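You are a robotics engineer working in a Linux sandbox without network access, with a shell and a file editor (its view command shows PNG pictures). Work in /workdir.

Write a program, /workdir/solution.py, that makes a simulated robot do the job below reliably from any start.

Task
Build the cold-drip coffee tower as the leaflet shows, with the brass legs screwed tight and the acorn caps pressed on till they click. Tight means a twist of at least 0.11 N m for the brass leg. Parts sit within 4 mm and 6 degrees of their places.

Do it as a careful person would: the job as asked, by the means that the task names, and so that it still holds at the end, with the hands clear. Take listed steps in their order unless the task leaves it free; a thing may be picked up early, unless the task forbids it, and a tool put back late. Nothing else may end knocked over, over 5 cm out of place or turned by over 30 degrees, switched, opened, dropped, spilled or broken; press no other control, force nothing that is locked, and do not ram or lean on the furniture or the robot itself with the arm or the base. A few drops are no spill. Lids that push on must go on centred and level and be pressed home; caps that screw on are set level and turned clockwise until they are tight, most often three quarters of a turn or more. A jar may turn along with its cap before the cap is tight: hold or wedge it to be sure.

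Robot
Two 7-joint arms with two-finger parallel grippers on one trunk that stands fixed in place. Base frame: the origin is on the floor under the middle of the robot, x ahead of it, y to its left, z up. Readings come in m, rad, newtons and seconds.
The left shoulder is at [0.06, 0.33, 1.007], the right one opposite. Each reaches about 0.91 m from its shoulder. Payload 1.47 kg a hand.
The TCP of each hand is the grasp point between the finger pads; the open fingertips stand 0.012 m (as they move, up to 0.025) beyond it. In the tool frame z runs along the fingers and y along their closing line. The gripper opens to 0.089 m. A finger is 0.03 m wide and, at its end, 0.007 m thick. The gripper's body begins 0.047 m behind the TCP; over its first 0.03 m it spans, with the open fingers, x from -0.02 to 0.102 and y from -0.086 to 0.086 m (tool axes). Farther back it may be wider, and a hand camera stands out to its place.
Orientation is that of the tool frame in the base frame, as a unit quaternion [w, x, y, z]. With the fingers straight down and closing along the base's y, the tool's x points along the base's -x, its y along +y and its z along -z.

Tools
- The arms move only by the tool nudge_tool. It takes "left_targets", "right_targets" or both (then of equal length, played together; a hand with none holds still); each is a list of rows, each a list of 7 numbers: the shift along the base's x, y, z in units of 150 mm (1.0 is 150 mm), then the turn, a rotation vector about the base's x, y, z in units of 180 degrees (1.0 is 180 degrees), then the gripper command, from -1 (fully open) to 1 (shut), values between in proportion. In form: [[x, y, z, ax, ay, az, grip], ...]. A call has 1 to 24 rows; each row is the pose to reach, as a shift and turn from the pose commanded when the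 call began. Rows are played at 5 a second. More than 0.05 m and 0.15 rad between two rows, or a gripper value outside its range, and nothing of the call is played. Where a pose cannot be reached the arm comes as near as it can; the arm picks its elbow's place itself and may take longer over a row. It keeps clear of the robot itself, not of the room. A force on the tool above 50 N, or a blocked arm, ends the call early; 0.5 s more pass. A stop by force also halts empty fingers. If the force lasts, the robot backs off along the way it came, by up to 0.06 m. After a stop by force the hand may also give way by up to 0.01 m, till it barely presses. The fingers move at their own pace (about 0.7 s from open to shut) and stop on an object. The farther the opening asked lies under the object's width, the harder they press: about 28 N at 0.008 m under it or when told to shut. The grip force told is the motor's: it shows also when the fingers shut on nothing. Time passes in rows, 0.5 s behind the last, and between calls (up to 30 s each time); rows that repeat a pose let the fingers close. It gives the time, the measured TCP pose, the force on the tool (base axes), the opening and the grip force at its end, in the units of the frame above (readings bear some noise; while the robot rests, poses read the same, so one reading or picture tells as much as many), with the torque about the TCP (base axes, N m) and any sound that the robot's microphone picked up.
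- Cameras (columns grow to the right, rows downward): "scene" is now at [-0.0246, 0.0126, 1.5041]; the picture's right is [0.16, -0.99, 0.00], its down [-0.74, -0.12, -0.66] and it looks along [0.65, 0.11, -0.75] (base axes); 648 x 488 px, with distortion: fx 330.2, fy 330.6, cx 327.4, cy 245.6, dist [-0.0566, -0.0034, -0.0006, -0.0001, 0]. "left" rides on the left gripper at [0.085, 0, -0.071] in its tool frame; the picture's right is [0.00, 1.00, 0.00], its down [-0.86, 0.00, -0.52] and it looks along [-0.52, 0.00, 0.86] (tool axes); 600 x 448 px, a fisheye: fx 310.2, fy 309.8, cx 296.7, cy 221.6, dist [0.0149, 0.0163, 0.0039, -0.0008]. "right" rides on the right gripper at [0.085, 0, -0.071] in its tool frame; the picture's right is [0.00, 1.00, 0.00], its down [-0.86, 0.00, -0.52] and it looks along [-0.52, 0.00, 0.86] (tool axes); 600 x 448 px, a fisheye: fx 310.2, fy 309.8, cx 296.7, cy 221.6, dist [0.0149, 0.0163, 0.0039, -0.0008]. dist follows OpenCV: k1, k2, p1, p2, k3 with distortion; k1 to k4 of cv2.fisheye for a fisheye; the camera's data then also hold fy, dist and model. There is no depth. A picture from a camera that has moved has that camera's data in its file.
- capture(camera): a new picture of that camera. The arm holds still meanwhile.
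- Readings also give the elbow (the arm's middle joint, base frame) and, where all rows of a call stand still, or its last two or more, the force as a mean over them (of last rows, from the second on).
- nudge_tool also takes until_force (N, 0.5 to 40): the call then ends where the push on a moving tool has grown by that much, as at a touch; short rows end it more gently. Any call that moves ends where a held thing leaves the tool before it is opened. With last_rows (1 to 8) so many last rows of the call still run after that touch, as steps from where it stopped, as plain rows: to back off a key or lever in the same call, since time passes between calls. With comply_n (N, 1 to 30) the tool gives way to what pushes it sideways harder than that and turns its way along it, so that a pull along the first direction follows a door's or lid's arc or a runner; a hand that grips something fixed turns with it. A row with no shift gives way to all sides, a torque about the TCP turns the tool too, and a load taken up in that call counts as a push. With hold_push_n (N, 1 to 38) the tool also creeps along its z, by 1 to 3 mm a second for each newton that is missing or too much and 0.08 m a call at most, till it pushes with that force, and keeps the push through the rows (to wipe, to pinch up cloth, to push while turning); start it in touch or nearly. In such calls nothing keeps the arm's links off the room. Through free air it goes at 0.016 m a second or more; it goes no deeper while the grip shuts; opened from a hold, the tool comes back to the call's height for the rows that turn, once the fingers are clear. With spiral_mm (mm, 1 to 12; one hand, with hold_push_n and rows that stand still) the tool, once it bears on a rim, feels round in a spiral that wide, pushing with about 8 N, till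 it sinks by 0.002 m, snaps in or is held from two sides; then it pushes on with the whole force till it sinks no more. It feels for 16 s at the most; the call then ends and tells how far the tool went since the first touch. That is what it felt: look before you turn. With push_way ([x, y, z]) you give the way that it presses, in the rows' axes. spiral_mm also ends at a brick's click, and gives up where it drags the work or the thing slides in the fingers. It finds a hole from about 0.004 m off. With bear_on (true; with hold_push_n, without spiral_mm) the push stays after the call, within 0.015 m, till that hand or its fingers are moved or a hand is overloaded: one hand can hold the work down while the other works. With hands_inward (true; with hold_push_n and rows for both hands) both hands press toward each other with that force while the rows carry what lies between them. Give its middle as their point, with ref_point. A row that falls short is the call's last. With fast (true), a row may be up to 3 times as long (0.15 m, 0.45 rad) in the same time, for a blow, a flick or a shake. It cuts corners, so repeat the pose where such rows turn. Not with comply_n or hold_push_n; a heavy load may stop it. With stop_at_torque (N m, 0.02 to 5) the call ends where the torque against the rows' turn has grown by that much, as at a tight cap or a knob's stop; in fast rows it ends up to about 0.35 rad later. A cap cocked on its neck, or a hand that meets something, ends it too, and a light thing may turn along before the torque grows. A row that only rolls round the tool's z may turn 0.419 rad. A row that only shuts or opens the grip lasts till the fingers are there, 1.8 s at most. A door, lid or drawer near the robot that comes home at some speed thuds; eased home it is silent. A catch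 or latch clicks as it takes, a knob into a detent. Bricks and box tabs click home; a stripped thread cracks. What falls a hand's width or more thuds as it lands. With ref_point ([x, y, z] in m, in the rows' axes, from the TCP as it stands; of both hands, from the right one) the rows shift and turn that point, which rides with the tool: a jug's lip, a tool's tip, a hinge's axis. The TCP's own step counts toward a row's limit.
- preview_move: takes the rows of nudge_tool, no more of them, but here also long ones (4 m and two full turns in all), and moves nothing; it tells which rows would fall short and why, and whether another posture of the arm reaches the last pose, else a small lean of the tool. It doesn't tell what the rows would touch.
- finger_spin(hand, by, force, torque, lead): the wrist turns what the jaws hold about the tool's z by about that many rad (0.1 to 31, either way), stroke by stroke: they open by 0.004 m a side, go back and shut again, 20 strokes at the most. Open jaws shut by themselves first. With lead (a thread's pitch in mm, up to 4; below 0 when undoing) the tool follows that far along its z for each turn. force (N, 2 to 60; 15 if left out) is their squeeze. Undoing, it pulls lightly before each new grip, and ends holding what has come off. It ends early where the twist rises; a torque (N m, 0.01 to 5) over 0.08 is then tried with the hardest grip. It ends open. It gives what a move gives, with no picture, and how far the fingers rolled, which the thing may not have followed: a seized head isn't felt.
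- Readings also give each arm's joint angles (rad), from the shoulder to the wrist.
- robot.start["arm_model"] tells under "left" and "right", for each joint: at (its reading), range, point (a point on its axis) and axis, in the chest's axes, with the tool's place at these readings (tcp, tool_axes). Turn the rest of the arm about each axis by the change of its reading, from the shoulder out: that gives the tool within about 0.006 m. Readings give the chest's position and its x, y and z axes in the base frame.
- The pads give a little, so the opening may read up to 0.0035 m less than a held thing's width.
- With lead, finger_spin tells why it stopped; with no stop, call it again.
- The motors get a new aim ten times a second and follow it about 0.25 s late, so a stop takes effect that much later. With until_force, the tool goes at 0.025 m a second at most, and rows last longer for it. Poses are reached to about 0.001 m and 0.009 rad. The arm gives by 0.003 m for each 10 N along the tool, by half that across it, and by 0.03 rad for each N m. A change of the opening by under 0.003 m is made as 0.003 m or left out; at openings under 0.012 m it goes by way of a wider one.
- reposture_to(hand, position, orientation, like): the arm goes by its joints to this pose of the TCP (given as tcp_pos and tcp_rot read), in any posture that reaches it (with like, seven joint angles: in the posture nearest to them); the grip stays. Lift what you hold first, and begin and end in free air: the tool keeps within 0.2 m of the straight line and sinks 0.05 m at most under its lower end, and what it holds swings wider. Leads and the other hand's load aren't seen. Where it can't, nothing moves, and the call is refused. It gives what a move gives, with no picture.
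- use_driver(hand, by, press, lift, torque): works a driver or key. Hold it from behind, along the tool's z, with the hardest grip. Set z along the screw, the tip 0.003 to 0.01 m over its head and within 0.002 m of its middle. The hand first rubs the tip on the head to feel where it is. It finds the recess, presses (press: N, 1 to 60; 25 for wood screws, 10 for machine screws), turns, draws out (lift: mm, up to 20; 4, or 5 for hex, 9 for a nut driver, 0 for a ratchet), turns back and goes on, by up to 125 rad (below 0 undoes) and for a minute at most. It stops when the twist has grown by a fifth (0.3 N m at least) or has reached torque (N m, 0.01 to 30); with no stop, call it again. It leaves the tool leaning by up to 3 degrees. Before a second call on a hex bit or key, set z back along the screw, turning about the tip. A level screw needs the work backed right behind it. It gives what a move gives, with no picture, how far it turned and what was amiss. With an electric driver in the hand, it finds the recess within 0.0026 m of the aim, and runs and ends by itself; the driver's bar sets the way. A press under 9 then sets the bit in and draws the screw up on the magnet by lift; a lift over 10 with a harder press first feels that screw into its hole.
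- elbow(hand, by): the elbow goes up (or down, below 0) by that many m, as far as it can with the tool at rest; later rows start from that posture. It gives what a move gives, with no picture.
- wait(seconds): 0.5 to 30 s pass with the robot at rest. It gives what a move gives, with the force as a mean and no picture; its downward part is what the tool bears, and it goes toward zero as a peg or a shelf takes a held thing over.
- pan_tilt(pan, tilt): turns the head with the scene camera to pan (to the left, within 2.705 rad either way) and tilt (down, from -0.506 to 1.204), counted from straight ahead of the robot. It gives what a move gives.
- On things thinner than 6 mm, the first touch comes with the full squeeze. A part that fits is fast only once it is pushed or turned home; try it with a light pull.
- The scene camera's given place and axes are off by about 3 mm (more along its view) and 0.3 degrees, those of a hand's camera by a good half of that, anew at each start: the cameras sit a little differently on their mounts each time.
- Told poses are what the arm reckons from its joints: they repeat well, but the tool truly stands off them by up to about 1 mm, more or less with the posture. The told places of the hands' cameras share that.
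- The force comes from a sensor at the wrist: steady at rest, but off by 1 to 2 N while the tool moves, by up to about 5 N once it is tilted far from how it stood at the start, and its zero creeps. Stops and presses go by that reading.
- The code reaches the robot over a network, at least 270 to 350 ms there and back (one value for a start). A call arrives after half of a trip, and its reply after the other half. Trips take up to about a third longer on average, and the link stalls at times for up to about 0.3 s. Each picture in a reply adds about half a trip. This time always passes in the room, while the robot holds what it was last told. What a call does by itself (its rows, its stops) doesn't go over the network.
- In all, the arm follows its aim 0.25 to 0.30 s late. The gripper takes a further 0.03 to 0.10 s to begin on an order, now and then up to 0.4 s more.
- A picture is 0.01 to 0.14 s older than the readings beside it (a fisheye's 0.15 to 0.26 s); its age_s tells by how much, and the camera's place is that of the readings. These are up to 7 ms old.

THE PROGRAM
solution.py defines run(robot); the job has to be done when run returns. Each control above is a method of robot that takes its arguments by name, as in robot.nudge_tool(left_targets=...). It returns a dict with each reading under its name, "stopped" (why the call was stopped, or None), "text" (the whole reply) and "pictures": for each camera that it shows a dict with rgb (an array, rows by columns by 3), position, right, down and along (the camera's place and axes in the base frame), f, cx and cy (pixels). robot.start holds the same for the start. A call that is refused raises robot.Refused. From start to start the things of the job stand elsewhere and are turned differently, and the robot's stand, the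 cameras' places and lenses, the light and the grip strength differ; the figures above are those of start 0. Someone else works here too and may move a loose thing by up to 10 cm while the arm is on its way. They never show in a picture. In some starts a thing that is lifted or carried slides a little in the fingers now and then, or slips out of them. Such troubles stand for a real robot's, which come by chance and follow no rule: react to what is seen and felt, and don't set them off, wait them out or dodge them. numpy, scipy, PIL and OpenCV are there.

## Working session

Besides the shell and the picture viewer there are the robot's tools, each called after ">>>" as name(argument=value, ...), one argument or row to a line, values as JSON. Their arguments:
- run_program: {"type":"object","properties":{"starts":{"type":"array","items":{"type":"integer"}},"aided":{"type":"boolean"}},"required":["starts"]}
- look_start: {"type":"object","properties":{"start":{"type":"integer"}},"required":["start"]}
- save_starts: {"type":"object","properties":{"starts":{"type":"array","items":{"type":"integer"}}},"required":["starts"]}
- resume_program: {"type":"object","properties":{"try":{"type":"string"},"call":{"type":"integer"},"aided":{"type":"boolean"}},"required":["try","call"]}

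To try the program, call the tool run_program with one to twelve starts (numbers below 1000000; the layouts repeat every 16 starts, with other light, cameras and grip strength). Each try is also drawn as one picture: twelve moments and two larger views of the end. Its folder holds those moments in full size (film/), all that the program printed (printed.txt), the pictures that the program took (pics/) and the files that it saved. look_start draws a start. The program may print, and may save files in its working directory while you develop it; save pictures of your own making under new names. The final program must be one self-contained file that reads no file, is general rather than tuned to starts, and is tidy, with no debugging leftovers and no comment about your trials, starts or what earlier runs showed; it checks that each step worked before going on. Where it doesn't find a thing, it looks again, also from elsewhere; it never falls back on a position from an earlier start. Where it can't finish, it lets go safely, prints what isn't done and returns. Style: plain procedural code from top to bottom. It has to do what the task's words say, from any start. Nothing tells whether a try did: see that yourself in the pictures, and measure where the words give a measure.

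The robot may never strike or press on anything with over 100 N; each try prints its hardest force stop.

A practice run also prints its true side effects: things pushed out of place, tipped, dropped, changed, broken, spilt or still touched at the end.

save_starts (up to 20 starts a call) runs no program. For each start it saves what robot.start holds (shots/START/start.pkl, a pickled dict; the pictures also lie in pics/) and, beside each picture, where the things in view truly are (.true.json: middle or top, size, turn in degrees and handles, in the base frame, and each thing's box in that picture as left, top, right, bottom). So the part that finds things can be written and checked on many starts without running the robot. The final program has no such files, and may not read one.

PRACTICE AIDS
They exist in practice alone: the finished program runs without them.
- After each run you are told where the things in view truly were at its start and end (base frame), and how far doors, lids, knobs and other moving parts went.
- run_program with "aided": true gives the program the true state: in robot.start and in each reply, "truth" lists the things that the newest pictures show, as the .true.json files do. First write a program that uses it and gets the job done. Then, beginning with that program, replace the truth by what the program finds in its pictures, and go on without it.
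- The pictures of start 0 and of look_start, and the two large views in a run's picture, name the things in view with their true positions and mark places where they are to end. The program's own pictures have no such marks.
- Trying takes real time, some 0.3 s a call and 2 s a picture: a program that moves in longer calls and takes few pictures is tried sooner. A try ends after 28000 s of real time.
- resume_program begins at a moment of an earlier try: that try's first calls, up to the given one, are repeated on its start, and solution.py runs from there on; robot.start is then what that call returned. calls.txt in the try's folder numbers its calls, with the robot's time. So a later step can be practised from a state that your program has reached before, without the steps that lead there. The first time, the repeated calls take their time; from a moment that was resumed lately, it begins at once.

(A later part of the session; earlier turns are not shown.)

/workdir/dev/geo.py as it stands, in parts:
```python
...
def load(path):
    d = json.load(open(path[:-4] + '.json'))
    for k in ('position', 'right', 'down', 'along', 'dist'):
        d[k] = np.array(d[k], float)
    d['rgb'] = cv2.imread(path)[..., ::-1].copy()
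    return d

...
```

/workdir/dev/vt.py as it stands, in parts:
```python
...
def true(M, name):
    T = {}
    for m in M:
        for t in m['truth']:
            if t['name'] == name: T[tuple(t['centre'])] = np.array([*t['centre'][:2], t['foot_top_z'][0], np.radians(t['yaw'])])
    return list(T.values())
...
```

```bash
cd /workdir && cat src/e_handle.py
```

```text
# ---------------------------------------------------------------- handling

def look_at(arm, world, xy, z, turn=0.0, tilt=0.3):
    go(arm, world, over(arm, xy, z, turn, tilt))
    return look(arm)


def taken(world, place, but):
    """Whether another thing stands at a place."""
    return any(aside(place[None], solid_of(other))[0] < 0 and abs(other['place'][2] - place[2]) < 0.015
               for other in world['things'] if other is not but)


def hunt(arm, world, thing, around):
    """Looks for a loose thing from more and more sides until it is found."""
    part, views = thing['part'], []
    height = max(1.0, around[2] + 0.17)
    for x, y, radius in ((-0.03, 0, 0.125), (-0.09, 0.08, 0.125), (-0.09, -0.08, 0.2), (0.04, 0, 0.28)):
        views.append(look_at(arm, world, around[:2] + [x, y], height))
        found = [(place, score) for level in {around[2], part['level'], TRAY, TABLE}
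                 for place, score in find(views[-3:], part, np.array([*around[:2], level, 0]), radius, 5)
                 if score > GOOD_MATCH + 0.08 and not taken(world, place, thing)
                 and (level > TRAY or level == ground(world, place))]
        dbg('hunt', part['name'], found)
        if len(views) > 1 and found:
            thing.update(place=max(found, key=lambda item: item[1])[0], hunted=True)
            return
    raise Unfinished(f"the {part['name']} cannot be found")


def gripping(arm, part):
    return abs(arm['gap'] - part['width']) < 0.005


def grasp(arm, world, thing, pose):
    """Shuts the jaws on a thing in a planned pose; False if the thing is not where it was."""
    part = thing['part']
    grip = turned(pose[:2] - thing['place'][:2], -thing['place'][3]), pose[3] - thing['place'][3]

    def sighted(views):
        place, _ = track(views, part, thing['place'])
        score = match(views[-1:], part['model'], place)[0]
        dbg('sighted', part['name'], (place - thing['place']) * 1000, score, TRUTH(part, place))
        if score < (WEAK_MATCH if thing.get('hunted') else GOOD_MATCH):
            return False
        thing['place'] = place
        pose[:2], pose[3] = place[:2] + turned(grip[0], place[3]), place[3] + grip[1]
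        return True

    pose = pose.copy()
    arm['opening'] = part['opening']
    hover = part['height'] - part['tip'] + 0.02
    go(arm, world, pose + [0, 0, hover, 0, 0])
    views = [look(arm)]
    if not sighted(views):
        return False
    settle(arm, np.array([*pose[:2], arm['goal'][2], pose[3], arm['tilt']]))
    if not feel(arm, pose, force=3, step=0.005):
        travel(arm, [pose], rest=1)
        if sighted(views + [look(arm)]):
            settle(arm, pose)
            jaws(arm, 0.0)
            if gripping(arm, part):
                return True
            jaws(arm, part['opening'])
    travel(arm, [leaning(arm, shifted(arm, z=hover))], step=0.01)
    return False


def hand_heading(arm):
    y = arm['rotation'].as_matrix()[:, 1]
    return arm['heading'] + wrap(np.arctan2(y[0], -y[1]) - arm['heading'])


def held_place(arm, hold):
    """The place of a thing in the hand. A hold is its [x, y, z, yaw] counted from the TCP and the
    heading, and then the hand's tilt at which it is upright."""
    heading = hand_heading(arm)
    return np.array([*(arm['position'][:2] + turned(hold, heading)), arm['position'][2] + hold[2], heading + hold[3]])


def note_hold(arm, thing, hold):
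    """Books a thing as held; its load is given room to sag."""
    load = hull_points(thing['part'], hold)
    arm.update(held=thing, hold=hold, load=aim(0, hold[4]).inv().apply(np.vstack([load, load - 0.02 * UP])))


def drop_hold(arm):
    arm.update(held=None, load=np.zeros((0, 3)))


def seen_hold(arm):
    """Looks how the held thing sits in the fingers, in case it has slid."""
    part, view = arm['held']['part'], look(arm)
    model, turn = part.get('held', part['model']), 0.01 * ('half' in part)

    def scene(hold):
        level = aim(hand_heading(arm), hold[4]) * arm['rotation'].inv()
        position = arm['position'] + level.apply(view['position'] - arm['position'])
        return [({**view, 'position': position, 'axes': level.apply(view['axes'])}, model, held_place(arm, hold))]

    def merit(hold):
        (levelled, _, place), = scene(hold)
        return match([levelled], model, place)[0]

    kept = fit_edges(scene, arm['hold'], (0.0005, 0.0007, 0.0005, turn, 0.003))
    ahead, up = np.meshgrid(np.arange(-0.008, 0.008, 0.0007),
                            np.arange(0.005, max(-0.035, part['tip'] - part['height']), -0.0007))
    holds = kept + np.outer(ahead, [1, 0, 0, 0, 0]) + np.outer(up, [0, 0, 1, 0, 0])
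    scores = match([scene(kept)[0][0]], model, [held_place(arm, hold) for hold in holds], blur=1.0)
    slid = holds[np.argmax(scores - 25 * abs(ahead.ravel()) - 3 * abs(up.ravel()))]
    slid = fit_edges(scene, slid, (0.001, 0.0007, 0.001, turn, 0.015))
    dbg('hold', part['name'], (kept - arm['hold']) * 1000, merit(kept), (slid - arm['hold']) * 1000, merit(slid),
        TRUTH(part, held_place(arm, kept), arm['heading']))
    if merit(slid) > max(GOOD_MATCH, 1.5 * merit(kept)): dbg('NOTE slid')
    return slid if merit(slid) > max(GOOD_MATCH, 1.5 * merit(kept)) else kept


def lift(arm, thing):
    """Draws the gripped thing straight up; one that sinks far in the fingers is set back."""
    start, heading, offset = pose_of(arm), hand_heading(arm), thing['place'][:3] - arm['position']
    hold = np.array([*turned(offset, -heading), offset[2], thing['place'][3] - heading, arm['tilt']])
    hold[1] *= 'half' in thing['part']
    note_hold(arm, thing, hold)
    arm['heard'] = ''
    travel(arm, [leaning(arm, shifted(arm, z=0.04))], step=0.008, rest=2)
    if not gripping(arm, thing['part']) or (not thing.get('set back') and seen_hold(arm)[2] < hold[2] - 0.01):
        dbg('NOTE set back')
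        if arm['gap'] > 0.003:
            feel(arm, start, step=0.003)
        thing['set back'] = True
        raise Slipped


def seat_place(part, host, corner):
    x, y, _, yaw = host['place']
    return np.array([*(turned((0, 0) if corner is None else CORNERS[corner], yaw) + [x, y]), part['seat'], yaw])


def move_tower(world, old, new):
    """Moves everything built along with one of its parts."""
    old = old.copy()
    turn = wrap(new[3] - old[3], np.pi)
    for thing in world['things']:
        if thing['built']:
            x, y, z, yaw = thing['place']
            thing['place'] = np.array([*(new[:2] + turned([x, y] - old[:2], turn)), z, yaw + turn])


def laden(world, host):
    """The host's part, its model joined by those of the things that were built after it."""
    built = [thing for thing in world['things'] if thing['built']]
    after = [thing for thing in built[[thing is host for thing in built].index(True) + 1:] if thing['part'] is not FILTER]
    models = [placed(thing['part']['model'], turned(thing['place'] - host['place'], -host['place'][3]),
                     thing['place'][2] - host['place'][2]) for thing in after]
    whole = {**host['part'], 'model': np.vstack([host['part'].get('fitted', host['part']['model']), *models])}
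    for model, thing in zip(models, after):
        if apart(thing['place'], host['place']) < 0.01:
            whole['core'] = model
    return whole


def sight_tower(world, view, host):
    """Corrects the tower's place by the part that is to carry the next one; False if it is not seen."""
    part = laden(world, host)
    place, score = track([view], part, host['place'])
    if score < GOOD_MATCH:
        other, better = find([view], part, host['place'], 0.11)[0]
        if better > score + 0.05:
            place, score = (other if 'half' in part else np.append(other[:3], place[3])), better
    dbg('tower', part['name'], (place - host['place']) * 1000, score, TRUTH(host['part'], place))
    if score >= FAIR_MATCH:
        move_tower(world, host['place'], place)
    return score >= FAIR_MATCH


def sight_seat(arm, world, part, host, corner, pose):
    """Measures a seat from close by, with the hand turned as it will be when it sets the part."""
    def view_from(xy, z):
        go(arm, world, [*xy, z, *pose[3:]])
        view = look(arm)
        return masked(view, arm['position'] + arm['rotation'].apply(arm['load'])) if arm['held'] else view

    top = host['place'][2] + host['part']['height']
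    for turn, rise in ((0.0, 0.1), (0.8, 0.13), (-0.8, 0.16)):
        view = view_from(host['place'][:2] - 0.065 * direction(pose[3] + turn), top + rise)
        if sight_tower(world, view, host):
            break
    else:
        raise Unfinished(f"the seat of the {part['name']} cannot be seen")
    seat = seat_place(part, host, corner)
    if 'half' in part:
        pins = at_corners(pin_top(part['depth']))
        top, score = refine([view], pins, seat, (0.0005, 0.0005, 0, 0.005), reaches=(3, 2, 1.5))
        dbg('pins', (top - seat) * 1000, score)
        seat = top
    elif part is POST or part is CAP:
        view = view_from(seat[:2] - 0.025 * direction(pose[3]), top + 0.06)
        pin_foot = np.array([*seat[:2], host['place'][2], 0])
        top, score = refine([view], pin_top(host['part']['depth']), pin_foot, (0.001, 0.001, 0, 0), reaches=(5, 3, 2))
        dbg('pin', (top - seat)[:2] * 1000, score)
        seat[:2] = top[:2]
    return seat


def seating_pose(arm, seat, heading):
    """The pose, turned about to the heading, that puts the held thing upright on its seat."""
    hold = arm['hold']
    if 'half' in arm['held']['part']:
        heading += wrap(seat[3] - hold[3] - heading, np.pi)
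    return np.array([*(seat[:2] - turned(hold, heading)), seat[2] - hold[2], heading, hold[4]])


def set_down(arm, world, seat, heading):
    """Lowers the held thing onto its seat, feeling for the opening if need be; True if it went home."""
    thing = arm['held']
    part = thing['part']
    above = np.array([0, 0, part['depth'] + 0.012, 0, 0])
    go(arm, world, seating_pose(arm, seat, heading) + above)
    if not gripping(arm, part):
        raise Slipped
    note_hold(arm, thing, seen_hold(arm))
    home = seating_pose(arm, seat, heading)
    bottom = home - [0, 0, part['slack'] + 0.005, 0, 0]

    def excess():
        return arm['position'][2] - home[2]

    if not feel(arm, home + above, step=0.005):
        travel(arm, [home + above], rest=1)
        if not feel(arm, home + above / 2, step=0.004) and not feel(arm, bottom):
            return False
    dbg('over seat', (arm['position'] - home[:3]) * 1000)
    if excess() > part['slack']:
        feel(arm, bottom - [0, 0, 0.008, 0, 0], force=9)
        dbg('NOTE pushed', (arm['position'] - home[:3]) * 1000)
    if excess() > part['slack']:
        follow(arm, [pose_of(arm)], rest=2, hold_push_n=8, spiral_mm=4, push_way=[0, 0, -1])
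        feel(arm, shifted(arm, z=bottom[2] - arm['goal'][2]))
        dbg('after spiral', (arm['position'] - home[:3]) * 1000)
    return abs(excess()) <= part['slack']


def let_go(arm):
    thing = arm['held']
    thing['place'] = held_place(arm, arm['hold'])
    jaws(arm, thing['part']['opening'])
    drop_hold(arm)


def put_aside(arm, world):
    """Stands the held thing on a free spot of its tray, a shelf on its rack, and lets go."""
    thing = arm['held']
    part, stock = thing['part'], thing['stock']
    points, columns = np.vstack([hand_points(part['opening']), arm['load']]), solids(world, thing)
    spots = grid_around(stock, 0 if 'half' in part else 0.1, 0.012)
    poses = [seating_pose(arm, spot, thing['place'][3] - arm['hold'][3]) for spot in spots if ground(world, spot) == TRAY]
    pose = min(poses, key=lambda pose: crowding(points, pose, columns) + 0.02 * apart(pose, stock)
               + (not in_reach(arm, pose + [0, 0, 0.04, 0, 0])))
    dbg('NOTE aside', pose, stock)
    go(arm, world, pose)
    if not feel(arm, pose + [0, 0, 0.012, 0, 0], force=3, step=0.004):
        feel(arm, pose - [0, 0, 0.015, 0, 0], force=3)
    let_go(arm)
    thing['place'][2] = stock[2]


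def seated(arm, world, thing, seat):
    """Backs off from a thing that was let go, and looks whether it stands on its seat."""
    part = thing['part']
    thing['place'] = seat.copy()
    go(arm, world, shifted(arm, z=part['height'] - part['tip'] + 0.02))
    place, score = track([look(arm)], {**part, 'model': part.get('fitted', part['model'])}, seat, radius=0.005)
    dbg('seated', part['name'], (place - seat) * 1000, score, TRUTH(part, place))
    thing['built'] = score > FAIR_MATCH and apart(place, seat) < 0.0038
    if thing['built']:
        thing['place'] = seat if part is LEG else place
        world['things'].sort(key=lambda other: other is thing)
    return thing['built']


def carry_home(arm, world, seat, host, corner, pose):
    """Sets the held thing on its seat, at a second go after a new look; the seat, or None if that fails."""
    part = arm['held']['part']
    for second in (False, True):
        if second:
            seat = sight_seat(arm, world, part, host, corner, pose)
        if set_down(arm, world, seat, pose[3]) and not DEV['refuse'](part):
            return seat
        dbg('NOTE not home')
        travel(arm, [leaning(arm, shifted(arm, z=part['depth'] + 0.02))], step=0.005)
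    return None


def fit(arm, world, thing, host, corner=None, fasten=None):
    """Takes a thing to its seat on the host, fastens it there and checks it, trying again as needed."""
    part, seat = thing['part'], None
    for _ in range(7):
        take, put = plan_carry(arm, world, thing, seat_place(part, host, corner))
        arm['opening'] = part['opening']
        if seat is None:
            seat = sight_seat(arm, world, part, host, corner, put)
        if not grasp(arm, world, thing, take):
            hunt(arm, world, thing, thing['place'])
            continue
        try:
            lift(arm, thing)
            seat = carry_home(arm, world, seat, host, corner, put)
            if seat is None:
                put_aside(arm, world)
                continue
        except Slipped:
            dbg('SLIPPED')
            jaws(arm, part['opening'])
            drop_hold(arm)
            hunt(arm, world, thing, np.array([*arm['position'][:2], part['level'], 0]))
            continue
        if fasten:
            fasten(arm, world, thing, seat)
        else:
            let_go(arm)
        thing['clicked'] = 'snap' in arm['heard']
        if seated(arm, world, thing, seat):
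            return
        hunt(arm, world, thing, seat)
        seat = None
    raise Unfinished(f"the {part['name']} could not be fitted")
```

```bash
cd /workdir && cat src/f_steps.py; cat dev/build.py dev/proxy.py
```

```text
# ------------------------------------------------------------------- steps

def things_of(world, part, built):
    return [thing for thing in world['things'] if thing['part'] is part and thing['built'] == built]


def find_workplace(left, right, world):
    """Clears the head's view, then finds both trays and the base between them."""
    for arm in (left, right):
        travel(arm, [over(arm, [0.40, 0.42 * arm['side']], 1.1)])
    robot = left['robot']
    for pan, tilt in ((0.0, 0.8), (0.35, 0.9), (-0.35, 0.9), (0.0, 0.6)):
        robot.pan_tilt(pan=pan, tilt=tilt)
        trays = find_trays(prepare(robot.capture(camera='scene')['pictures']['scene']))
        if len(trays) == 2:
            break
    else:
        raise Unfinished('the trays cannot be found')
    world['trays'] = trays
    world['fixtures'] = [tray_solid(corners, TRAY + LEG['height']) for corners in trays]
    base = {'part': BASE, 'place': np.array([*np.mean(trays, (0, 1)), TABLE, 0]), 'built': True}
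    hunt(left, world, base, base['place'])
    world['things'].append(base)


def draw_base_near(left, right, world):
    """Slides the base by its ring to the front of the gap between the trays, where both hands reach it."""
    base, = things_of(world, BASE, True)
    fronts = [min(sorted(corners, key=lambda corner: corner[0])[:2], key=lambda corner: side * corner[1])
              for corners, side in zip(world['trays'], (1, -1))]
    goal = np.mean(fronts, 0) + [0.10, 0]
    for _ in range(6):
        left['opening'] = 0.0
        if not sight_tower(world, look_at(left, world, base['place'], 0.90, tilt=0), base):
            hunt(left, world, base, base['place'])
            continue
        if apart(base['place'], goal) < 0.015:
            return
        before, way = base['place'], goal - base['place'][:2]
        pose = leaning(left, over(left, before[:2] + 0.015 * way / np.linalg.norm(way), 0.815))
        go(left, world, pose)
        if feel(left, pose, step=0.005) or not sight_tower(world, look(left), base) or apart(base['place'], before) > 0.005:
            continue
        if feel(left, shifted(left, z=TABLE + 0.019 + tip_depth(0, pose[4]) - pose[2]), force=3):
            follow(left, [shifted(left, *way)], step=0.0025, hold_push_n=6)
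            follow(left, [shifted(left, *(-0.005 * way / np.linalg.norm(way)))])
            base['place'] = before + [*way, 0, 0]
        travel(left, [shifted(left, z=0.03)], step=0.01)
    raise Unfinished('the base cannot be drawn near')


def survey(arm, world, tray, wanted):
    """Calibrates a hand's camera on the base and finds the wanted (part, count) things in its tray."""
    base, = things_of(world, BASE, True)
    arm['opening'] = FULL_OPENING
    reach = min(apart(base['place'], arm['shoulder']), 0.675)
    xy = arm['shoulder'][:2] + reach * direction(bearing(arm, base['place']))
    views = [look_at(arm, world, xy, z, turn, 0) for turn, z in ((-2.3, 0.95), (-0.8, 0.87), (0.8, 0.95), (2.3, 0.87))]
    if not sight_tower(world, views[2], base):
        raise Unfinished('the base is not where it was left')
    arm['mount'] = fit_mount(views, [(BASE, base['place'])], arm['mount'], (12, 8, 5, 3, 2))
    views = [remounted(view, arm['mount']) for view in views]
    known = [(BASE, track(views, BASE, base['place'])[0])]
    go(arm, world, over(arm, xy, 0.95), rest=0)
    corners, sights = world['trays'][tray], []
    for stands in (((0.06, 0), (-0.05, 0), (-0.16, 0)), ((-0.15, 0.09), (0, 0.09), (0, -0.09), (-0.15, -0.09))):
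        sights += [look_at(arm, world, corners.mean(0) + shift, 1.0) for shift in stands]
        found = [(part, place) for part, count in wanted
                 for place, score in find(sights, part, np.array([*corners.mean(0), part['level'], 0]), 0.22, count)
                 if score > GOOD_MATCH + 0.05]
        if len(found) == sum(count for _, count in wanted):
            break
    else:
        raise Unfinished('not all parts can be found')
    arm['mount'] = fit_mount(views + sights, known + found, arm['mount'], (4, 3, 2, 1.5))
    sights = [remounted(view, arm['mount']) for view in sights]
    world['things'] += [{'part': part, 'place': track(sights, part, place)[0], 'stock': place, 'built': False}
                        for part, place in found]
    dbg('mount', arm['mount'] * 1000)
    for thing in world['things']: dbg(thing['part']['name'], thing['place'], TRUTH(thing['part'], thing['place']))
    world['fixtures'][tray] = tray_solid(corners, TRAY)
    world['fixtures'] += [tray_solid(np.array([a, b, b, a]), TRAY + 0.012) for a, b in zip(corners, np.roll(corners, 1, 0))]
    world['fixtures'] += [(place, np.zeros(2), 0.019, TRAY + 0.03) for part, place in found if part is LEG or part is POST]
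    park(arm, world)


def find_parts(left, right, world):
    survey(left, world, 0, [(LEG, 4), (WIDE, 1), (NARROW, 1)])
    survey(right, world, 1, [(POST, 4), (CAP, 4), (CARAFE, 1), (CUP, 1), (FILTER, 1), (TANK, 1), (LID, 1)])


def screw_tight(arm, world, thing, seat):
    """Screws down the leg that the hand has set on its stud."""
    if arm['tilt'] > 0.03:
        let_go(arm)
        thing.update(place=seat.copy(), hunted=True)
        height = seat[2] + LEG['tip'] + tip_depth(LEG['width'], 0)
        if not any(grasp(arm, world, thing, over(arm, thing['place'], height, turn)) for turn in (0, 0.7, -0.7)):
            raise Unfinished('a brass leg cannot be taken for screwing')
    drop_hold(arm)
    rolled = 0.0
    for _ in range(4):
        note(arm, arm['robot'].finger_spin(hand=arm['name'], by=30, force=15, torque=0.17, lead=1.0))
        accept_pose(arm)
        rolled += abs(float(arm['text'].split('fingers rolled:')[1].split()[0]))
        if 'twist' in arm['text']:
            break
    dbg('rolled', rolled)
    jaws(arm, 0.0)
    idle = arm['twist']
    for _ in range(15):
        follow(arm, [shifted(arm, heading=-0.02)], turn=0.01, rest=3)
        tight = arm['twist'] - idle > 0.15
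        if tight:
            break
    jaws(arm, LEG['opening'])
    seat[2] = TABLE + 0.024
    if not tight or rolled < 20:
        raise Unfinished('a brass leg does not tighten')


def press_home(arm, world, cap):
    """Pushes a cap straight down with the shut fingertips, ever harder, until it clicks."""
    arm['opening'] = 0.0
    top = cap['place'][2] + 0.0195
    pose = leaning(arm, over(arm, cap['place'], top + fingertip(0) + 0.02))
    pose[:3] = [*cap['place'][:2], top] + 0.02 * UP - aim(*pose[3:]).apply(fingertip(0) * UP)
    go(arm, world, pose)
    arm['heard'], idle = '', arm['force']
    feel(arm, pose - [0, 0, 0.026, 0, 0])
    dbg('cap touch', (arm['position'] - pose[:3]) * 1000 + [0, 0, 20])
    for _ in range(14):
        push = arm['force'] - idle
        if 'snap' in arm['heard'] or push[2] > 37:
            break
        if not follow(arm, [shifted(arm, *(0.0005 * push[:2]), -0.0035)], step=0.002, rest=1):
            break
    cap['clicked'] = 'snap' in arm['heard']
    follow(arm, [pose], step=0.01)


def fit_four(arm, world, part, host, fasten=None):
    """Fits four like parts, the farthest first."""
    host, = things_of(world, host, True)
    for corner in sorted(range(4), key=lambda i: -apart(seat_place(part, host, i), arm['shoulder'])):
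        if any(apart(thing['place'], seat_place(part, host, corner)) < 0.01 for thing in things_of(world, part, True)):
            continue
        stock = sorted(things_of(world, part, False), key=lambda thing: apart(thing['place'], arm['shoulder']))
        DEV['save'](f"{part['name'][-3:]}{len(stock)}", world)
        fit(arm, world, stock[0 if part is LEG else -1], host, corner, fasten)


def fit_one(arm, world, part, host):
    fit(arm, world, things_of(world, part, False)[0], things_of(world, host, True)[0])


def screw_legs(left, right, world):
    fit_four(left, world, LEG, BASE, screw_tight)
    park(left, world)


def set_carafe(left, right, world):
    fit_one(right, world, CARAFE, BASE)
    park(right, world)


def lay_wide_shelf(left, right, world):
    fit_one(left, world, WIDE, BASE)
    park(left, world)


def set_cup(left, right, world):
    fit_one(right, world, CUP, WIDE)


def set_filter(left, right, world):
    fit_one(right, world, FILTER, CUP)


def set_posts(left, right, world):
    fit_four(right, world, POST, WIDE)
    park(right, world)


def lay_narrow_shelf(left, right, world):
    fit_one(left, world, NARROW, WIDE)
    park(left, world)


def press_caps(left, right, world):
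    fit_four(right, world, CAP, NARROW)
    DEV['save']('press', world)
    for arm, other in ((right, left), (left, right)):
        for cap in things_of(world, CAP, True):
            if not cap.get('clicked') and apart(cap['place'], arm['shoulder']) <= apart(cap['place'], other['shoulder']):
                press_home(arm, world, cap)
        park(arm, world)
    if not all(cap['clicked'] for cap in things_of(world, CAP, True)):
        raise Unfinished('an acorn cap does not click')


def set_tank(left, right, world):
    fit_one(right, world, TANK, NARROW)


def set_lid(left, right, world):
    fit_one(right, world, LID, TANK)
    park(right, world)


STEPS = [find_workplace, draw_base_near, find_parts, screw_legs, set_carafe, lay_wide_shelf, set_cup, set_filter,
         set_posts, lay_narrow_shelf, press_caps, set_tank, set_lid]


def give_up(arm, world):
    """Puts down what the hand holds, opens it and takes it out of the way, as far as it can."""
    try:
        if arm['held']:
            put_aside(arm, world)
        elif arm['gap'] > 0.003:
            jaws(arm, min(FULL_OPENING, arm['gap'] + 0.015))
        park(arm, world)
    except (Unfinished, Slipped, arm['robot'].Refused) as problem:
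        print(f"The {arm['name']} hand stays where it is. {problem}")


def run(robot):
    left, right = new_arm(robot, 'left'), new_arm(robot, 'right')
    world = {'things': [], 'fixtures': [], 'trays': []}
    first = DEV['load'](left, right, world)
    for number, step in enumerate(STEPS):
        if number < first: continue
        DEV['step'] = number; DEV['save'](step.__name__, world)
        try:
            step(left, right, world)
        except (Unfinished, Slipped, robot.Refused) as problem:
            dbg('Unfinished:', problem)
            for arm in (left, right):
                give_up(arm, world)
            print(f'Stopped: {problem}.')
            print('Not done:', ', '.join(rest.__name__.replace('_', ' ') for rest in STEPS[number:]))
            return
    print('The tower is built.')
import sys, glob, pickle
s = '\n\n'.join(open(f).read().rstrip('\n') + '\n' for f in sorted(glob.glob('/workdir/src/*.py'))) + open('/workdir/dev/proxy.py').read()
args = sys.argv[1:]
if args and args[0][0].isdigit():
    st = pickle.load(open(f'/workdir/runs/{args[0]}/saves.pkl', 'rb'))[args[1]]
    s += f"RESUME = '{pickle.dumps(st).hex()}'\n"; print('resume at call', st['n']); args = args[2:]
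s += '\n'.join(args) + '\n'
open('/workdir/solution.py', 'w').write(s); compile(s, 'solution.py', 'exec')


# ---- development only
import pickle as _pk, traceback as _tb, time as _tm
class Proxy:
    def __init__(s, robot):
        s.r = robot; s.start = robot.start; s.n = 0; s.meta = []; s.last = dict(robot.start); s.truth = robot.start.get('truth', [])
        s.log = open('log.txt', 'w'); s.Refused = robot.Refused
    def __getattr__(s, name):
        def f(**kw):
            r = getattr(s.r, name)(**kw); s.n += 1
            s.last.update({k: v for k, v in r.items() if k != 'pictures'})
            if name == 'capture':
                s.truth = r.get('truth', [])
                s.meta.append(dict(n=s.n, cam=kw['camera'], tag=DEV.get('tag'), truth=s.truth, read={k: v for k, v in s.last.items() if k.startswith(kw['camera'])}))
                s.say(f"{s.n:4d} capture {kw['camera']} #{len(s.meta) - 1}")
            elif name != 'preview_move':
                h = kw.get('hand') or ('left' if 'left_targets' in kw else 'right')
                extra = [l for l in r['text'].split('\n') if not l.startswith(('time', 'left_', 'right_', 'chest', 'head', 'left joints', 'right joints', 'stops so far', 'stopped'))]
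                st = (r['stopped'] or '').split('; the commanded')[0].replace('the force on the tool changed by as much as was asked', 'TOUCH').replace('stopped in ', '')
                opts = {k: v for k, v in kw.items() if not k.endswith('targets') and k not in ('hand', 'push_way')}
                s.say(f"{s.n:4d} {r['time']:6.1f} {h[0]} {' '.join('%.1f' % (1000 * x) for x in r[h + '_tcp_pos'])} F{r[h + '_contact_force']} Tz{r[h + '_wrist_torque'][2]} gap{r[h + '_finger_gap'] * 1000:.1f} J6,7 {np.round(r[h + '_joint angles'][5:], 1).tolist()} {opts or ''} {st[:130]} {extra or ''}")
            return r
        return f
    def say(s, t):
        s.log.write(t + '\n'); s.log.flush()
DEV = {}
def dbg(*a):
    np.set_printoptions(precision=4, suppress=True); a = [np.round(x, 1) if isinstance(x, np.ndarray) and a[0] in ("hold", "tower", "seated", "sighted", "pin", "pins", "over seat", "after spiral", "NOTE pushed", "cap touch") else x for x in a]
    DEV['p'].say('     > ' + ' '.join(('%.4g' % x) if isinstance(x, float) else str(x) for x in a))
_run = run
def run(robot):
    p = DEV['p'] = Proxy(robot)
    try: _run(p)
    except Exception:
        t = _tb.format_exc(); p.say(t); print(t.splitlines()[-1])
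    _pk.dump(p.meta, open('meta.pkl', 'wb'))
_TN = {'carafe': 'cold brew carafe', 'lid': 'drip tank lid', 'base': 'coffee tower base'}
def TRUTH(part, place, heading=0.0):
    T = [t for t in DEV['p'].truth if t['name'] == _TN.get(part['name'], part['name'])]
    if not T: return ''
    t = min(T, key=lambda t: apart(t['centre'], place) + abs(t['foot_top_z'][0] - place[2]))
    if apart(t['centre'], place) > 0.15: return ''
    d = turned(np.array(t['centre'][:2]) - place[:2], -heading) * 1000
    return 'TRUE-est %.1f %.1f z%.1f tilt %s' % (*d, (t['foot_top_z'][0] - place[2]) * 1000, t['tilt']) + (' yaw %.1f' % np.degrees(wrap(np.radians(t['yaw']) - place[3], np.pi)) if 'half' in part else '')
_PARTS = {p['name']: p for p in (BASE, LEG, CARAFE, WIDE, CUP, FILTER, POST, NARROW, CAP, TANK, LID)}
def _save(name, world):
    dbg('=====', name, 'call', DEV['p'].n)
    w = {**world, 'things': [{**t, 'part': t['part']['name']} for t in world['things']]}
    DEV.setdefault('saves', {})[name] = dict(n=DEV['p'].n, step=DEV['step'], world=_pk.dumps(w), arms=[{k: a[k] for k in ('mount', 'opening')} for a in DEV['arms']])
    _pk.dump(DEV['saves'], open('saves.pkl', 'wb'))
def _load(left, right, world):
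    DEV['arms'] = left, right
    if 'RESUME' not in globals(): return 0
    s = _pk.loads(bytes.fromhex(RESUME)); world.update(_pk.loads(s['world'])); DEV['p'].n = s['n']
    for t in world['things']: t['part'] = _PARTS[t['part']]
    for a, d in zip((left, right), s['arms']): a.update(d)
    return s['step']
DEV.update(save=_save, load=_load)
def _refuse(part):
    n = DEV.get('REFUSE', {}).get(part['name'], 0)
    if n: DEV['REFUSE'][part['name']] = n - 1
    return n > 0
DEV['refuse'] = _refuse
```

```bash
cd /workdir && ls shots | head -30; ls shots/13 shots/13/pics 2>/dev/null; cat dev/vt.py dev/hv.py dev/odd.py; python3 - <<'E'
import json,glob
f=glob.glob('shots/13/**/*scene*.true.json',recursive=True)[0]
d=json.load(open(f))
for t in (d if isinstance(d,list) else d.get('things',d)): print(t)
E
```

```text
0
1
10
11
12
13
14
15
2
3
4
5
6
7
8
9
shots/13:
pics
start.pkl

shots/13/pics:
000_left.json
000_left.png
000_left.true.json
000_right.json
000_right.png
000_right.true.json
000_scene.json
000_scene.png
000_scene.true.json
import sys, json, glob, os, pickle, time
for _f in sorted(glob.glob('/workdir/src/*.py')): exec(open(_f).read())
np.set_printoptions(precision=4, suppress=True, linewidth=200)
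def dbg(*a): pass
def loadpic(path):
    d = json.load(open(path[:-4] + '.json'))
    for k in ('position', 'right', 'down', 'along', 'dist'): d[k] = np.array(d[k], float)
    d['rgb'] = cv2.imread(path)[..., ::-1].copy()
    return d
class Fake:
    def __init__(s, pic): s.pic = pic
    def capture(s, camera): return {'pictures': {camera: s.pic}}
def loadrun(run):
    run = '/workdir/runs/' + run
    M = pickle.load(open(run + '/meta.pkl', 'rb')); F = [f for f in sorted(glob.glob(run + '/pics/*.png'), key=lambda f: int(os.path.basename(f).split('_')[0])) if not os.path.basename(f).startswith('000')]
    assert len(M) == len(F), (len(M), len(F))
    for m, f in zip(M, F): m['file'] = f
    return M
def view_of(m, mount=None):
    pic = loadpic(m['file'])
    if m['cam'] == 'scene': return prepare(pic)
    arm = {'name': m['cam'], 'robot': Fake(pic), 'heard': '', 'mount': np.zeros(6) if mount is None else mount}
    note(arm, m['read']); return look(arm)
def true(M, name):
    T = {}
    for m in M:
        for t in m['truth']:
            if t['name'] == name: T[tuple(t['centre'])] = np.array([*t['centre'][:2], t['foot_top_z'][0], np.radians(t['yaw'])])
    return list(T.values())
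def draw(view, items, zoom=4, pad=12, size=None):
    ms=[outline(view,m,p) for m,p in items]
    allp=np.vstack([m[0][0] for m in ms]); H,W=view['rgb'].shape[:2]
    lo=np.clip(allp.min(0)-pad,0,[W-20,H-20]).astype(int); hi=np.clip(allp.max(0)+pad,20,[W,H]).astype(int)
    if size:
        c=(lo+hi)/2; half=max(hi-lo)/2; zoom=size/(2*half); lo=c-half
        im=cv2.warpAffine(view['rgb'],np.array([[zoom,0,-lo[0]*zoom],[0,zoom,-lo[1]*zoom]]),(size,size),flags=cv2.INTER_CUBIC)
    else:
        im=cv2.warpAffine(view['rgb'],np.array([[zoom,0,-lo[0]*zoom],[0,zoom,-lo[1]*zoom]],float),tuple(((hi-lo)*zoom).astype(int)),flags=cv2.INTER_CUBIC)
    for (mid,n),col in zip(ms,[(255,0,255),(0,255,0),(0,255,255),(255,255,0)]*20):
        for p in mid[0]: cv2.circle(im,tuple(int(x) for x in np.clip(np.round((p-lo)*zoom*16),-1e6,1e6)),18,col,-1,cv2.LINE_AA,4)
    return im
def sheet(ims,cols,path='/workdir/v/a.png'):
    h=max(i.shape[0] for i in ims); w=max(i.shape[1] for i in ims)
    ims=[np.pad(i,((0,h-i.shape[0]),(0,w-i.shape[1]),(0,0))) for i in ims]
    while len(ims)%cols: ims.append(ims[0]*0)
    cv2.imwrite(path,np.vstack([np.hstack(ims[i:i+cols]) for i in range(0,len(ims),cols)])[...,::-1])
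import re
PARTS = {p['name']: p for p in (BASE, LEG, CARAFE, WIDE, CUP, FILTER, POST, NARROW, CAP, TANK, LID)}
_TN = {'carafe': 'cold brew carafe', 'lid': 'drip tank lid', 'base': 'coffee tower base'}
def events(run, kind):
    """(meta, part, true place or None, tilt, mount, line) for each capture followed by a dbg line of this kind."""
    M = loadrun(run); byn = {m['n']: m for m in M}
    S = list(pickle.load(open(f'/workdir/runs/{run}/saves.pkl', 'rb')).values())[-1]
    out, m = [], None
    for l in open(f'/workdir/runs/{run}/log.txt'):
        if ' capture ' in l: m = byn[int(l.split()[0])]
        elif l.strip().startswith('> ' + kind + ' '):
            name = l.strip()[len(kind) + 3:].split(' [')[0]; part = PARTS[name]
            tcp = np.array(m['read'][m['cam'] + '_tcp_pos'])
            T = [t for t in m['truth'] if t['name'] == _TN.get(name, name)]
            t = min(T, key=lambda t: np.linalg.norm(t['centre'] - tcp)) if T else None
            if t and apart(t['centre'], tcp) > 0.12: t = None
            out.append((m, part, np.array([*t['centre'][:2], t['foot_top_z'][0], np.radians(t['yaw'])]) if t else None, t and t['tilt'], S['arms'][m['cam'] == 'right']['mount'], l.strip()))
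    return out
exec(open('/workdir/dev/vt.py').read())
def holds(run):
    """(arm, part, true place, tilt, first) for each hold check, with the hold that the grasp gave."""
    M = loadrun(run); byn = {m['n']: m for m in M}
    S = list(pickle.load(open(f'/workdir/runs/{run}/saves.pkl', 'rb')).values())[-1]
    out, m, hold, first = [], None, None, True
    def tr(m, name):
        tcp = np.array(m['read'][m['cam'] + '_tcp_pos'])
        T = [t for t in m['truth'] if t['name'] == _TN.get(name, name)]
        t = min(T, key=lambda t: np.linalg.norm(t['centre'] - tcp)) if T else None
        if not t or apart(t['centre'], tcp) > 0.12: return None, None
        return np.array([*t['centre'][:2], t['foot_top_z'][0], np.radians(t['yaw'])]), t['tilt']
    def mk(m):
        name = m['cam']; side = 1 if name == 'left' else -1
        arm = {'name': name, 'robot': Fake(loadpic(m['file'])), 'heard': '', 'mount': S['arms'][name == 'right']['mount'], 'side': side, 'shoulder': np.array([0.06, 0.33 * side, 1.007])}
        note(arm, m['read']); accept_pose(arm); return arm
    for l in open(f'/workdir/runs/{run}/log.txt'):
        if ' capture ' in l: m = byn[int(l.split()[0])]
        elif l.strip().startswith('> sighted '):
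            name = l.strip()[10:].split(' [')[0]; ms = m
        elif l.strip().startswith('> hold '):
            name = l.strip()[7:].split(' [')[0]; part = PARTS[name]
            first = ms is not None
            if first:
                a = mk(ms); P, _ = tr(ms, name)
                if P is None: hold = None; continue
                heading, offset = hand_heading(a), P[:3] - a['position']
                hold = np.array([*turned(offset, -heading), part['level'] - a['position'][2], P[3] - heading, a['tilt']])
                if 'half' not in part: hold[:2] = 0
                ms = None
            if hold is None: continue
            arm = mk(m); arm.update(hold=hold.copy(), held={'part': part})
            out.append((arm, part, *tr(m, name), first, m))
    return out
def TRUTH(*a): return ''
import sys,re,glob
for f in sorted(glob.glob(f'/workdir/runs/{sys.argv[1]}*/log.txt')):
    print('##',f.split('/')[-2]); sec=''
    for l in open(f):
        l=l.rstrip(); odd=False
        if '=====' in l: sec=l.split()[2]; continue
        m=re.search(r'TRUE-est (\S+) (\S+) z(\S+) tilt (\S+)',l)
        if '> hold' in l and m and (abs(float(m[3]))>1.5 or float(m[4])>1): odd=True
        if '> seated' in l and m and (abs(float(m[3]))>1.5 and 'cap' not in l or float(m[4])>1): odd=True
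        if any(k in l for k in('hunt','SLIP','spiral','heard','blocked','reach','Unfinished:','left the tool','Error','NOTE')) and "heard: snap']" not in l and 'hunt base' not in l: odd=True
        m=re.search(r'> (sighted|tower|seated) .*\] (\S+)',l)
        if m and float(m[2])<float(sys.argv[2] if len(sys.argv)>2 else 0.42): odd=True
        if '> hold' in l: l=re.sub(r'(\.\d)\d+',r'\1',l) if 0 else l
        if odd: print(sec,re.sub(r' +',' ',l)[:230])
{'name': 'coffee tower base', 'centre': [0.652, 0.204, 0.77], 'size': [0.17, 0.15, 0.031], 'yaw': -148.0, 'tilt': 0, 'foot_top_z': [0.755, 0.786], 'box': [338, 219, 395, 265]}
{'name': 'wide-hole shelf', 'centre': [0.593, 0.525, 0.785], 'size': [0.15, 0.13, 0.012], 'yaw': -90.0, 'tilt': 0, 'foot_top_z': [0.779, 0.791], 'box': [239, 206, 297, 241]}
{'name': 'narrow-hole shelf', 'centre': [0.757, 0.526, 0.785], 'size': [0.15, 0.13, 0.012], 'yaw': -90.0, 'tilt': 0, 'foot_top_z': [0.779, 0.791], 'box': [281, 193, 308, 209]}
{'name': 'black post', 'centre': [0.525, 0.01, 0.819], 'size': [0.018, 0.018, 0.116], 'yaw': -90.0, 'tilt': 0, 'foot_top_z': [0.761, 0.877], 'box': [412, 267, 425, 291]}
{'name': 'black post', 'centre': [0.605, 0.01, 0.819], 'size': [0.018, 0.018, 0.116], 'yaw': -90.0, 'tilt': 0, 'foot_top_z': [0.761, 0.877], 'box': [419, 246, 431, 270]}
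{'name': 'black post', 'centre': [0.685, 0.01, 0.819], 'size': [0.018, 0.018, 0.116], 'yaw': -90.0, 'tilt': 0, 'foot_top_z': [0.761, 0.877], 'box': [425, 227, 437, 250]}
{'name': 'black post', 'centre': [0.765, 0.01, 0.819], 'size': [0.018, 0.018, 0.116], 'yaw': -90.0, 'tilt': 0, 'foot_top_z': [0.761, 0.877], 'box': [430, 210, 443, 232]}
{'name': 'cold brew carafe', 'centre': [0.53, -0.168, 0.801], 'size': [0.072, 0.07, 0.08], 'yaw': -90.0, 'tilt': 0, 'foot_top_z': [0.761, 0.841], 'box': [465, 289, 501, 326]}
{'name': 'grounds cup', 'centre': [0.64, -0.178, 0.795], 'size': [0.064, 0.062, 0.068], 'yaw': -90.0, 'tilt': 0, 'foot_top_z': [0.761, 0.829], 'box': [478, 263, 504, 290]}
{'name': 'stem filter', 'centre': [0.585, -0.092, 0.802], 'size': [0.035, 0.035, 0.082], 'yaw': -90.0, 'tilt': 0, 'foot_top_z': [0.761, 0.843], 'box': [448, 270, 465, 294]}
{'name': 'drip tank', 'centre': [0.76, -0.165, 0.811], 'size': [0.072, 0.07, 0.1], 'yaw': -90.0, 'tilt': 0, 'foot_top_z': [0.761, 0.861], 'box': [477, 241, 504, 259]}
{'name': 'drip tank lid', 'centre': [0.723, -0.064, 0.777], 'size': [0.074, 0.074, 0.033], 'yaw': -90.0, 'tilt': 0, 'foot_top_z': [0.761, 0.794], 'box': [441, 242, 465, 261]}
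{'name': 'brass leg', 'centre': [0.556, 0.389, 0.832], 'size': [0.018, 0.018, 0.142], 'yaw': -90.0, 'tilt': 0, 'foot_top_z': [0.761, 0.903], 'box': [295, 211, 302, 242]}
{'name': 'brass leg', 'centre': [0.636, 0.39, 0.832], 'size': [0.018, 0.018, 0.142], 'yaw': -90.0, 'tilt': 0, 'foot_top_z': [0.761, 0.903], 'box': [307, 200, 314, 224]}
{'name': 'brass leg', 'centre': [0.716, 0.39, 0.832], 'size': [0.018, 0.018, 0.142], 'yaw': -90.0, 'tilt': 0, 'foot_top_z': [0.761, 0.903]}
{'name': 'brass leg', 'centre': [0.796, 0.39, 0.832], 'size': [0.018, 0.018, 0.142], 'yaw': -90.0, 'tilt': 0, 'foot_top_z': [0.761, 0.903], 'box': [328, 168, 333, 193]}
```

```bash
cd /workdir && ls runs | tail -30; du -sh runs; df -h /workdir | tail -1; free -m
```

```text
009_start1
010_start1
010_start2
011_start5
012_start3
013_start1
013_start12
013_start13
013_start14
013_start4
013_start6
014_start3
015_start3
016_start3
017_start3
018_start3
019_start16
019_start17
019_start18
019_start20
019_start21
019_start22
019_start23
019_start29
020_start17
020_start20
020_start24
020_start29
021_start17
021_start29
981M	runs
/dev/vda        252G  2.4G   79G   3% /
               total        used        free      shared  buff/cache   available
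Mem:            3984         316        3574          13         315        3668
Swap:              0           0           0
```

```bash
cd /workdir && cat > /tmp/t20.py <<'E'
exec(open('/workdir/dev/vt.py').read())
for s in range(16):
    T=[]
    for f in glob.glob(f'shots/{s}/pics/*.true.json'): T+=json.load(open(f))
    def get(n):
        u={tuple(t['centre']):t for t in T if t['name']==n}; return sorted(u.values(),key=lambda t:t['centre'][0])
    b=get('coffee tower base'); 
    legs=get('brass leg'); posts=get('black post'); caps=get('acorn cap')
    print(s,'base',b and (b[0]['centre'][:2],b[0]['yaw']),'legs',[l['centre'][:2] for l in legs][::3],'posts',[l['centre'][:2] for l in posts][::3],'caps',[l['centre'][:2] for l in caps], 'tank',[l['centre'][:2] for l in get('drip tank')],'narrow',[l['centre'][:2] for l in get('narrow-hole shelf')])
E
python3 /tmp/t20.py; python3 - <<'E'
import pickle,glob,numpy as np
np.set_printoptions(precision=3,suppress=True,linewidth=200)
for f in sorted(glob.glob('/workdir/runs/0[12]*/saves.pkl')):
    S=pickle.load(open(f,'rb'))
    if 'find_parts' in S:
        w=pickle.loads(S['find_parts']['world'])
        print(f.split('/')[-2],[t.round(3).tolist() for t in w['trays']],w['things'][0]['place'])
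E
```

```text
014_start3 [[[0.451, 0.515], [0.468, 0.242], [0.816, 0.264], [0.799, 0.536]], [[0.439, -0.091], [0.472, -0.36], [0.818, -0.318], [0.785, -0.048]]] [0.556 0.075 0.755 3.056]
019_start16 [[[0.399, 0.32], [0.735, 0.261], [0.782, 0.529], [0.446, 0.588]], [[0.391, -0.124], [0.462, -0.388], [0.796, -0.298], [0.726, -0.035]]] [0.499 0.095 0.755 1.164]
019_start17 [[[0.512, 0.474], [0.547, 0.206], [0.885, 0.25], [0.85, 0.518]], [[0.503, -0.159], [0.544, -0.428], [0.886, -0.375], [0.845, -0.106]]] [0.631 0.028 0.755 1.408]
019_start18 [[[0.458, 0.538], [0.494, 0.267], [0.838, 0.313], [0.802, 0.584]], [[0.476, -0.268], [0.823, -0.28], [0.833, -0.01], [0.485, 0.002]]] [0.595 0.133 0.755 1.929]
019_start20 [[[0.516, 0.287], [0.857, 0.271], [0.869, 0.543], [0.528, 0.558]], [[0.521, -0.09], [0.542, -0.361], [0.887, -0.335], [0.867, -0.064]]] [0.623 0.096 0.755 0.204]
019_start21 [[[0.441, 0.559], [0.448, 0.289], [0.791, 0.297], [0.784, 0.568]], [[0.423, -0.061], [0.453, -0.331], [0.797, -0.293], [0.767, -0.023]]] [0.538 0.112 0.755 0.572]
019_start22 [[[0.41, 0.18], [0.75, 0.18], [0.75, 0.448], [0.41, 0.448]], [[0.429, -0.183], [0.439, -0.454], [0.784, -0.441], [0.774, -0.171]]] [ 0.526 -0.008  0.755  2.221]
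019_start23 [[[0.405, 0.531], [0.458, 0.266], [0.792, 0.333], [0.739, 0.598]], [[0.43, -0.332], [0.77, -0.332], [0.77, -0.064], [0.43, -0.064]]] [0.557 0.105 0.755 0.586]
019_start29 [[[0.514, 0.364], [0.866, 0.364], [0.866, 0.64], [0.514, 0.64]], [[0.482, -0.224], [0.834, -0.224], [0.834, 0.048], [0.482, 0.048]]] [0.609 0.205 0.755 0.528]
020_start17 [[[0.512, 0.474], [0.547, 0.206], [0.885, 0.25], [0.85, 0.518]], [[0.503, -0.159], [0.544, -0.428], [0.886, -0.375], [0.845, -0.106]]] [0.632 0.029 0.755 1.409]
020_start20 [[[0.516, 0.287], [0.857, 0.271], [0.869, 0.543], [0.528, 0.558]], [[0.521, -0.09], [0.542, -0.361], [0.887, -0.335], [0.867, -0.064]]] [0.625 0.095 0.755 0.206]
020_start24 [[[0.507, 0.484], [0.534, 0.215], [0.875, 0.249], [0.848, 0.518]], [[0.514, -0.134], [0.531, -0.404], [0.877, -0.382], [0.86, -0.111]]] [0.627 0.05  0.755 0.465]
020_start29 [[[0.514, 0.364], [0.866, 0.364], [0.866, 0.64], [0.514, 0.64]], [[0.482, -0.224], [0.834, -0.224], [0.834, 0.048], [0.482, 0.048]]] [0.609 0.205 0.755 0.528]
021_start17 [[[0.512, 0.474], [0.547, 0.206], [0.885, 0.25], [0.85, 0.518]], [[0.503, -0.159], [0.544, -0.428], [0.886, -0.375], [0.845, -0.106]]] [0.631 0.029 0.755 1.408]
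021_start29 [[[0.514, 0.364], [0.866, 0.364], [0.866, 0.64], [0.514, 0.64]], [[0.482, -0.224], [0.834, -0.224], [0.834, 0.048], [0.482, 0.048]]] [0.609 0.205 0.755 0.534]Traceback (most recent call last):
  File "/tmp/t20.py", line 7, in <module>
    b=get('coffee tower base');
  File "/tmp/t20.py", line 6, in get
    u={tuple(t['centre']):t for t in T if t['name']==n}; return sorted(u.values(),key=lambda t:t['centre'][0])
                                          ~^^^^^^^^
TypeError: string indices must be integers, not 'str'
```

```bash
cd /workdir && ls runs/021_start29 runs/021_start29/pics | head -30; cp runs/021_start29/pics/*scene.png /tmp/ 2>/dev/null; ls /tmp/*scene.png
```

```text
runs/021_start29:
calls.txt
film
film.png
log.txt
meta.pkl
pics
printed.txt
saves.pkl
solution.py

runs/021_start29/pics:
000_left.json
000_left.png
000_right.json
000_right.png
000_scene.json
000_scene.png
008_scene.json
008_scene.png
010_left.json
010_left.png
013_left.json
013_left.png
015_left.json
015_left.png
019_left.json
019_left.png
026_left.json
026_left.png
/tmp/000_scene.png
/tmp/008_scene.png
```

```bash
cd /workdir && cat > /tmp/t20.py <<'E'
exec(open('/workdir/dev/vt.py').read())
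for s in range(16):
    T=[]
    for f in glob.glob(f'shots/{s}/pics/*.true.json'):
        d=json.load(open(f)); T+= d if isinstance(d,list) else d['things']
    def get(n):
        u={tuple(t['centre']):t for t in T if t['name']==n}; return sorted(u.values(),key=lambda t:t['centre'][0])
    b=get('coffee tower base'); 
    legs=get('brass leg'); posts=get('black post'); caps=get('acorn cap')
    print(s,'base',b and (b[0]['centre'][:2],b[0]['yaw']),'legs',[l['centre'][:2] for l in legs][::3],'posts',[l['centre'][:2] for l in posts][::3],'caps',[l['centre'][:2] for l in caps], 'tank',[l['centre'][:2] for l in get('drip tank')],'narrow',[l['centre'][:2] for l in get('narrow-hole shelf')])
E
python3 /tmp/t20.py; python3 -c "
import cv2
im=cv2.imread('/tmp/008_scene.png'); cv2.imwrite('/workdir/v/a.png',cv2.resize(im,None,fx=2,fy=2,interpolation=cv2.INTER_CUBIC))"
```

```text
0 base ([0.63, 0.106], -114.0) legs [[0.466, 0.343], [0.702, 0.302]] posts [[0.459, -0.145], [0.692, -0.086]] caps [] tank [[0.73, -0.257]] narrow [[0.688, 0.442]]
1 base ([0.716, 0.062], 80.0) legs [[0.594, 0.247], [0.832, 0.278]] posts [[0.56, -0.18], [0.797, -0.144]] caps [] tank [[0.818, -0.318]] narrow [[0.776, 0.408]]
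2 base ([0.702, 0.135], 109.0) legs [[0.532, 0.301], [0.77, 0.332]] posts [[0.529, -0.04], [0.769, -0.047]] caps [] tank [[0.758, -0.222]] narrow [[0.715, 0.462]]
3 base ([0.658, 0.083], -6.0) legs [[0.501, 0.275], [0.74, 0.289]] posts [[0.479, -0.117], [0.718, -0.088]] caps [] tank [[0.734, -0.262]] narrow [[0.695, 0.422]]
4 base ([0.702, 0.07], 11.0) legs [[0.567, 0.316], [0.807, 0.306]] posts [[0.574, -0.12], [0.814, -0.103]] caps [] tank [[0.821, -0.278]] narrow [[0.775, 0.443]]
5 base ([0.633, 0.114], -146.0) legs [[0.49, 0.32], [0.73, 0.324]] posts [[0.469, -0.092], [0.708, -0.065]] caps [] tank [[0.722, -0.24]] narrow [[0.689, 0.459]]
6 base ([0.662, 0.001], 127.0) legs [[0.454, 0.212], [0.694, 0.214]] posts [[0.479, -0.214], [0.718, -0.204]] caps [] tank [[0.721, -0.379]] narrow [[0.656, 0.35]]
7 base ([0.597, 0.105], -146.0) legs [[0.498, 0.305], [0.734, 0.351]] posts [[0.474, -0.101], [0.714, -0.098]] caps [] tank [[0.711, -0.273]] narrow [[0.671, 0.477]]
8 base ([0.71, 0.077], 26.0) legs [[0.581, 0.257], [0.819, 0.281]] posts [[0.567, -0.158], [0.807, -0.144]] caps [] tank [[0.812, -0.319]] narrow [[0.768, 0.413]]
9 base ([0.605, 0.107], -111.0) legs [[0.453, 0.298], [0.692, 0.29]] posts [[0.465, -0.112], [0.705, -0.1]] caps [] tank [[0.709, -0.275]] narrow [[0.659, 0.428]]
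10 base ([0.583, 0.004], 49.0) legs [[0.451, 0.234], [0.691, 0.225]] posts [[0.48, -0.2], [0.719, -0.177]] caps [] tank [[0.731, -0.351]] narrow [[0.658, 0.362]]
11 base ([0.662, 0.045], 83.0) legs [[0.535, 0.269], [0.774, 0.247]] posts [[0.529, -0.175], [0.768, -0.154]] caps [] tank [[0.779, -0.328]] narrow [[0.748, 0.386]]
12 base ([0.628, -0.018], -163.0) legs [[0.489, 0.193], [0.729, 0.208]] posts [[0.479, -0.18], [0.719, -0.186]] caps [] tank [[0.709, -0.361]] narrow [[0.682, 0.341]]
13 base ([0.652, 0.204], -148.0) legs [[0.556, 0.389], [0.796, 0.39]] posts [[0.525, 0.01], [0.765, 0.01]] caps [] tank [[0.76, -0.165]] narrow [[0.757, 0.526]]
14 base ([0.677, 0.079], -118.0) legs [[0.473, 0.286], [0.71, 0.247]] posts [[0.469, -0.131], [0.708, -0.113]] caps [] tank [[0.717, -0.288]] narrow [[0.695, 0.387]]
15 base ([0.66, 0.079], 92.0) legs [[0.504, 0.294], [0.743, 0.317]] posts [[0.477, -0.094], [0.717, -0.093]] caps [] tank [[0.713, -0.268]] narrow [[0.692, 0.448]]
```

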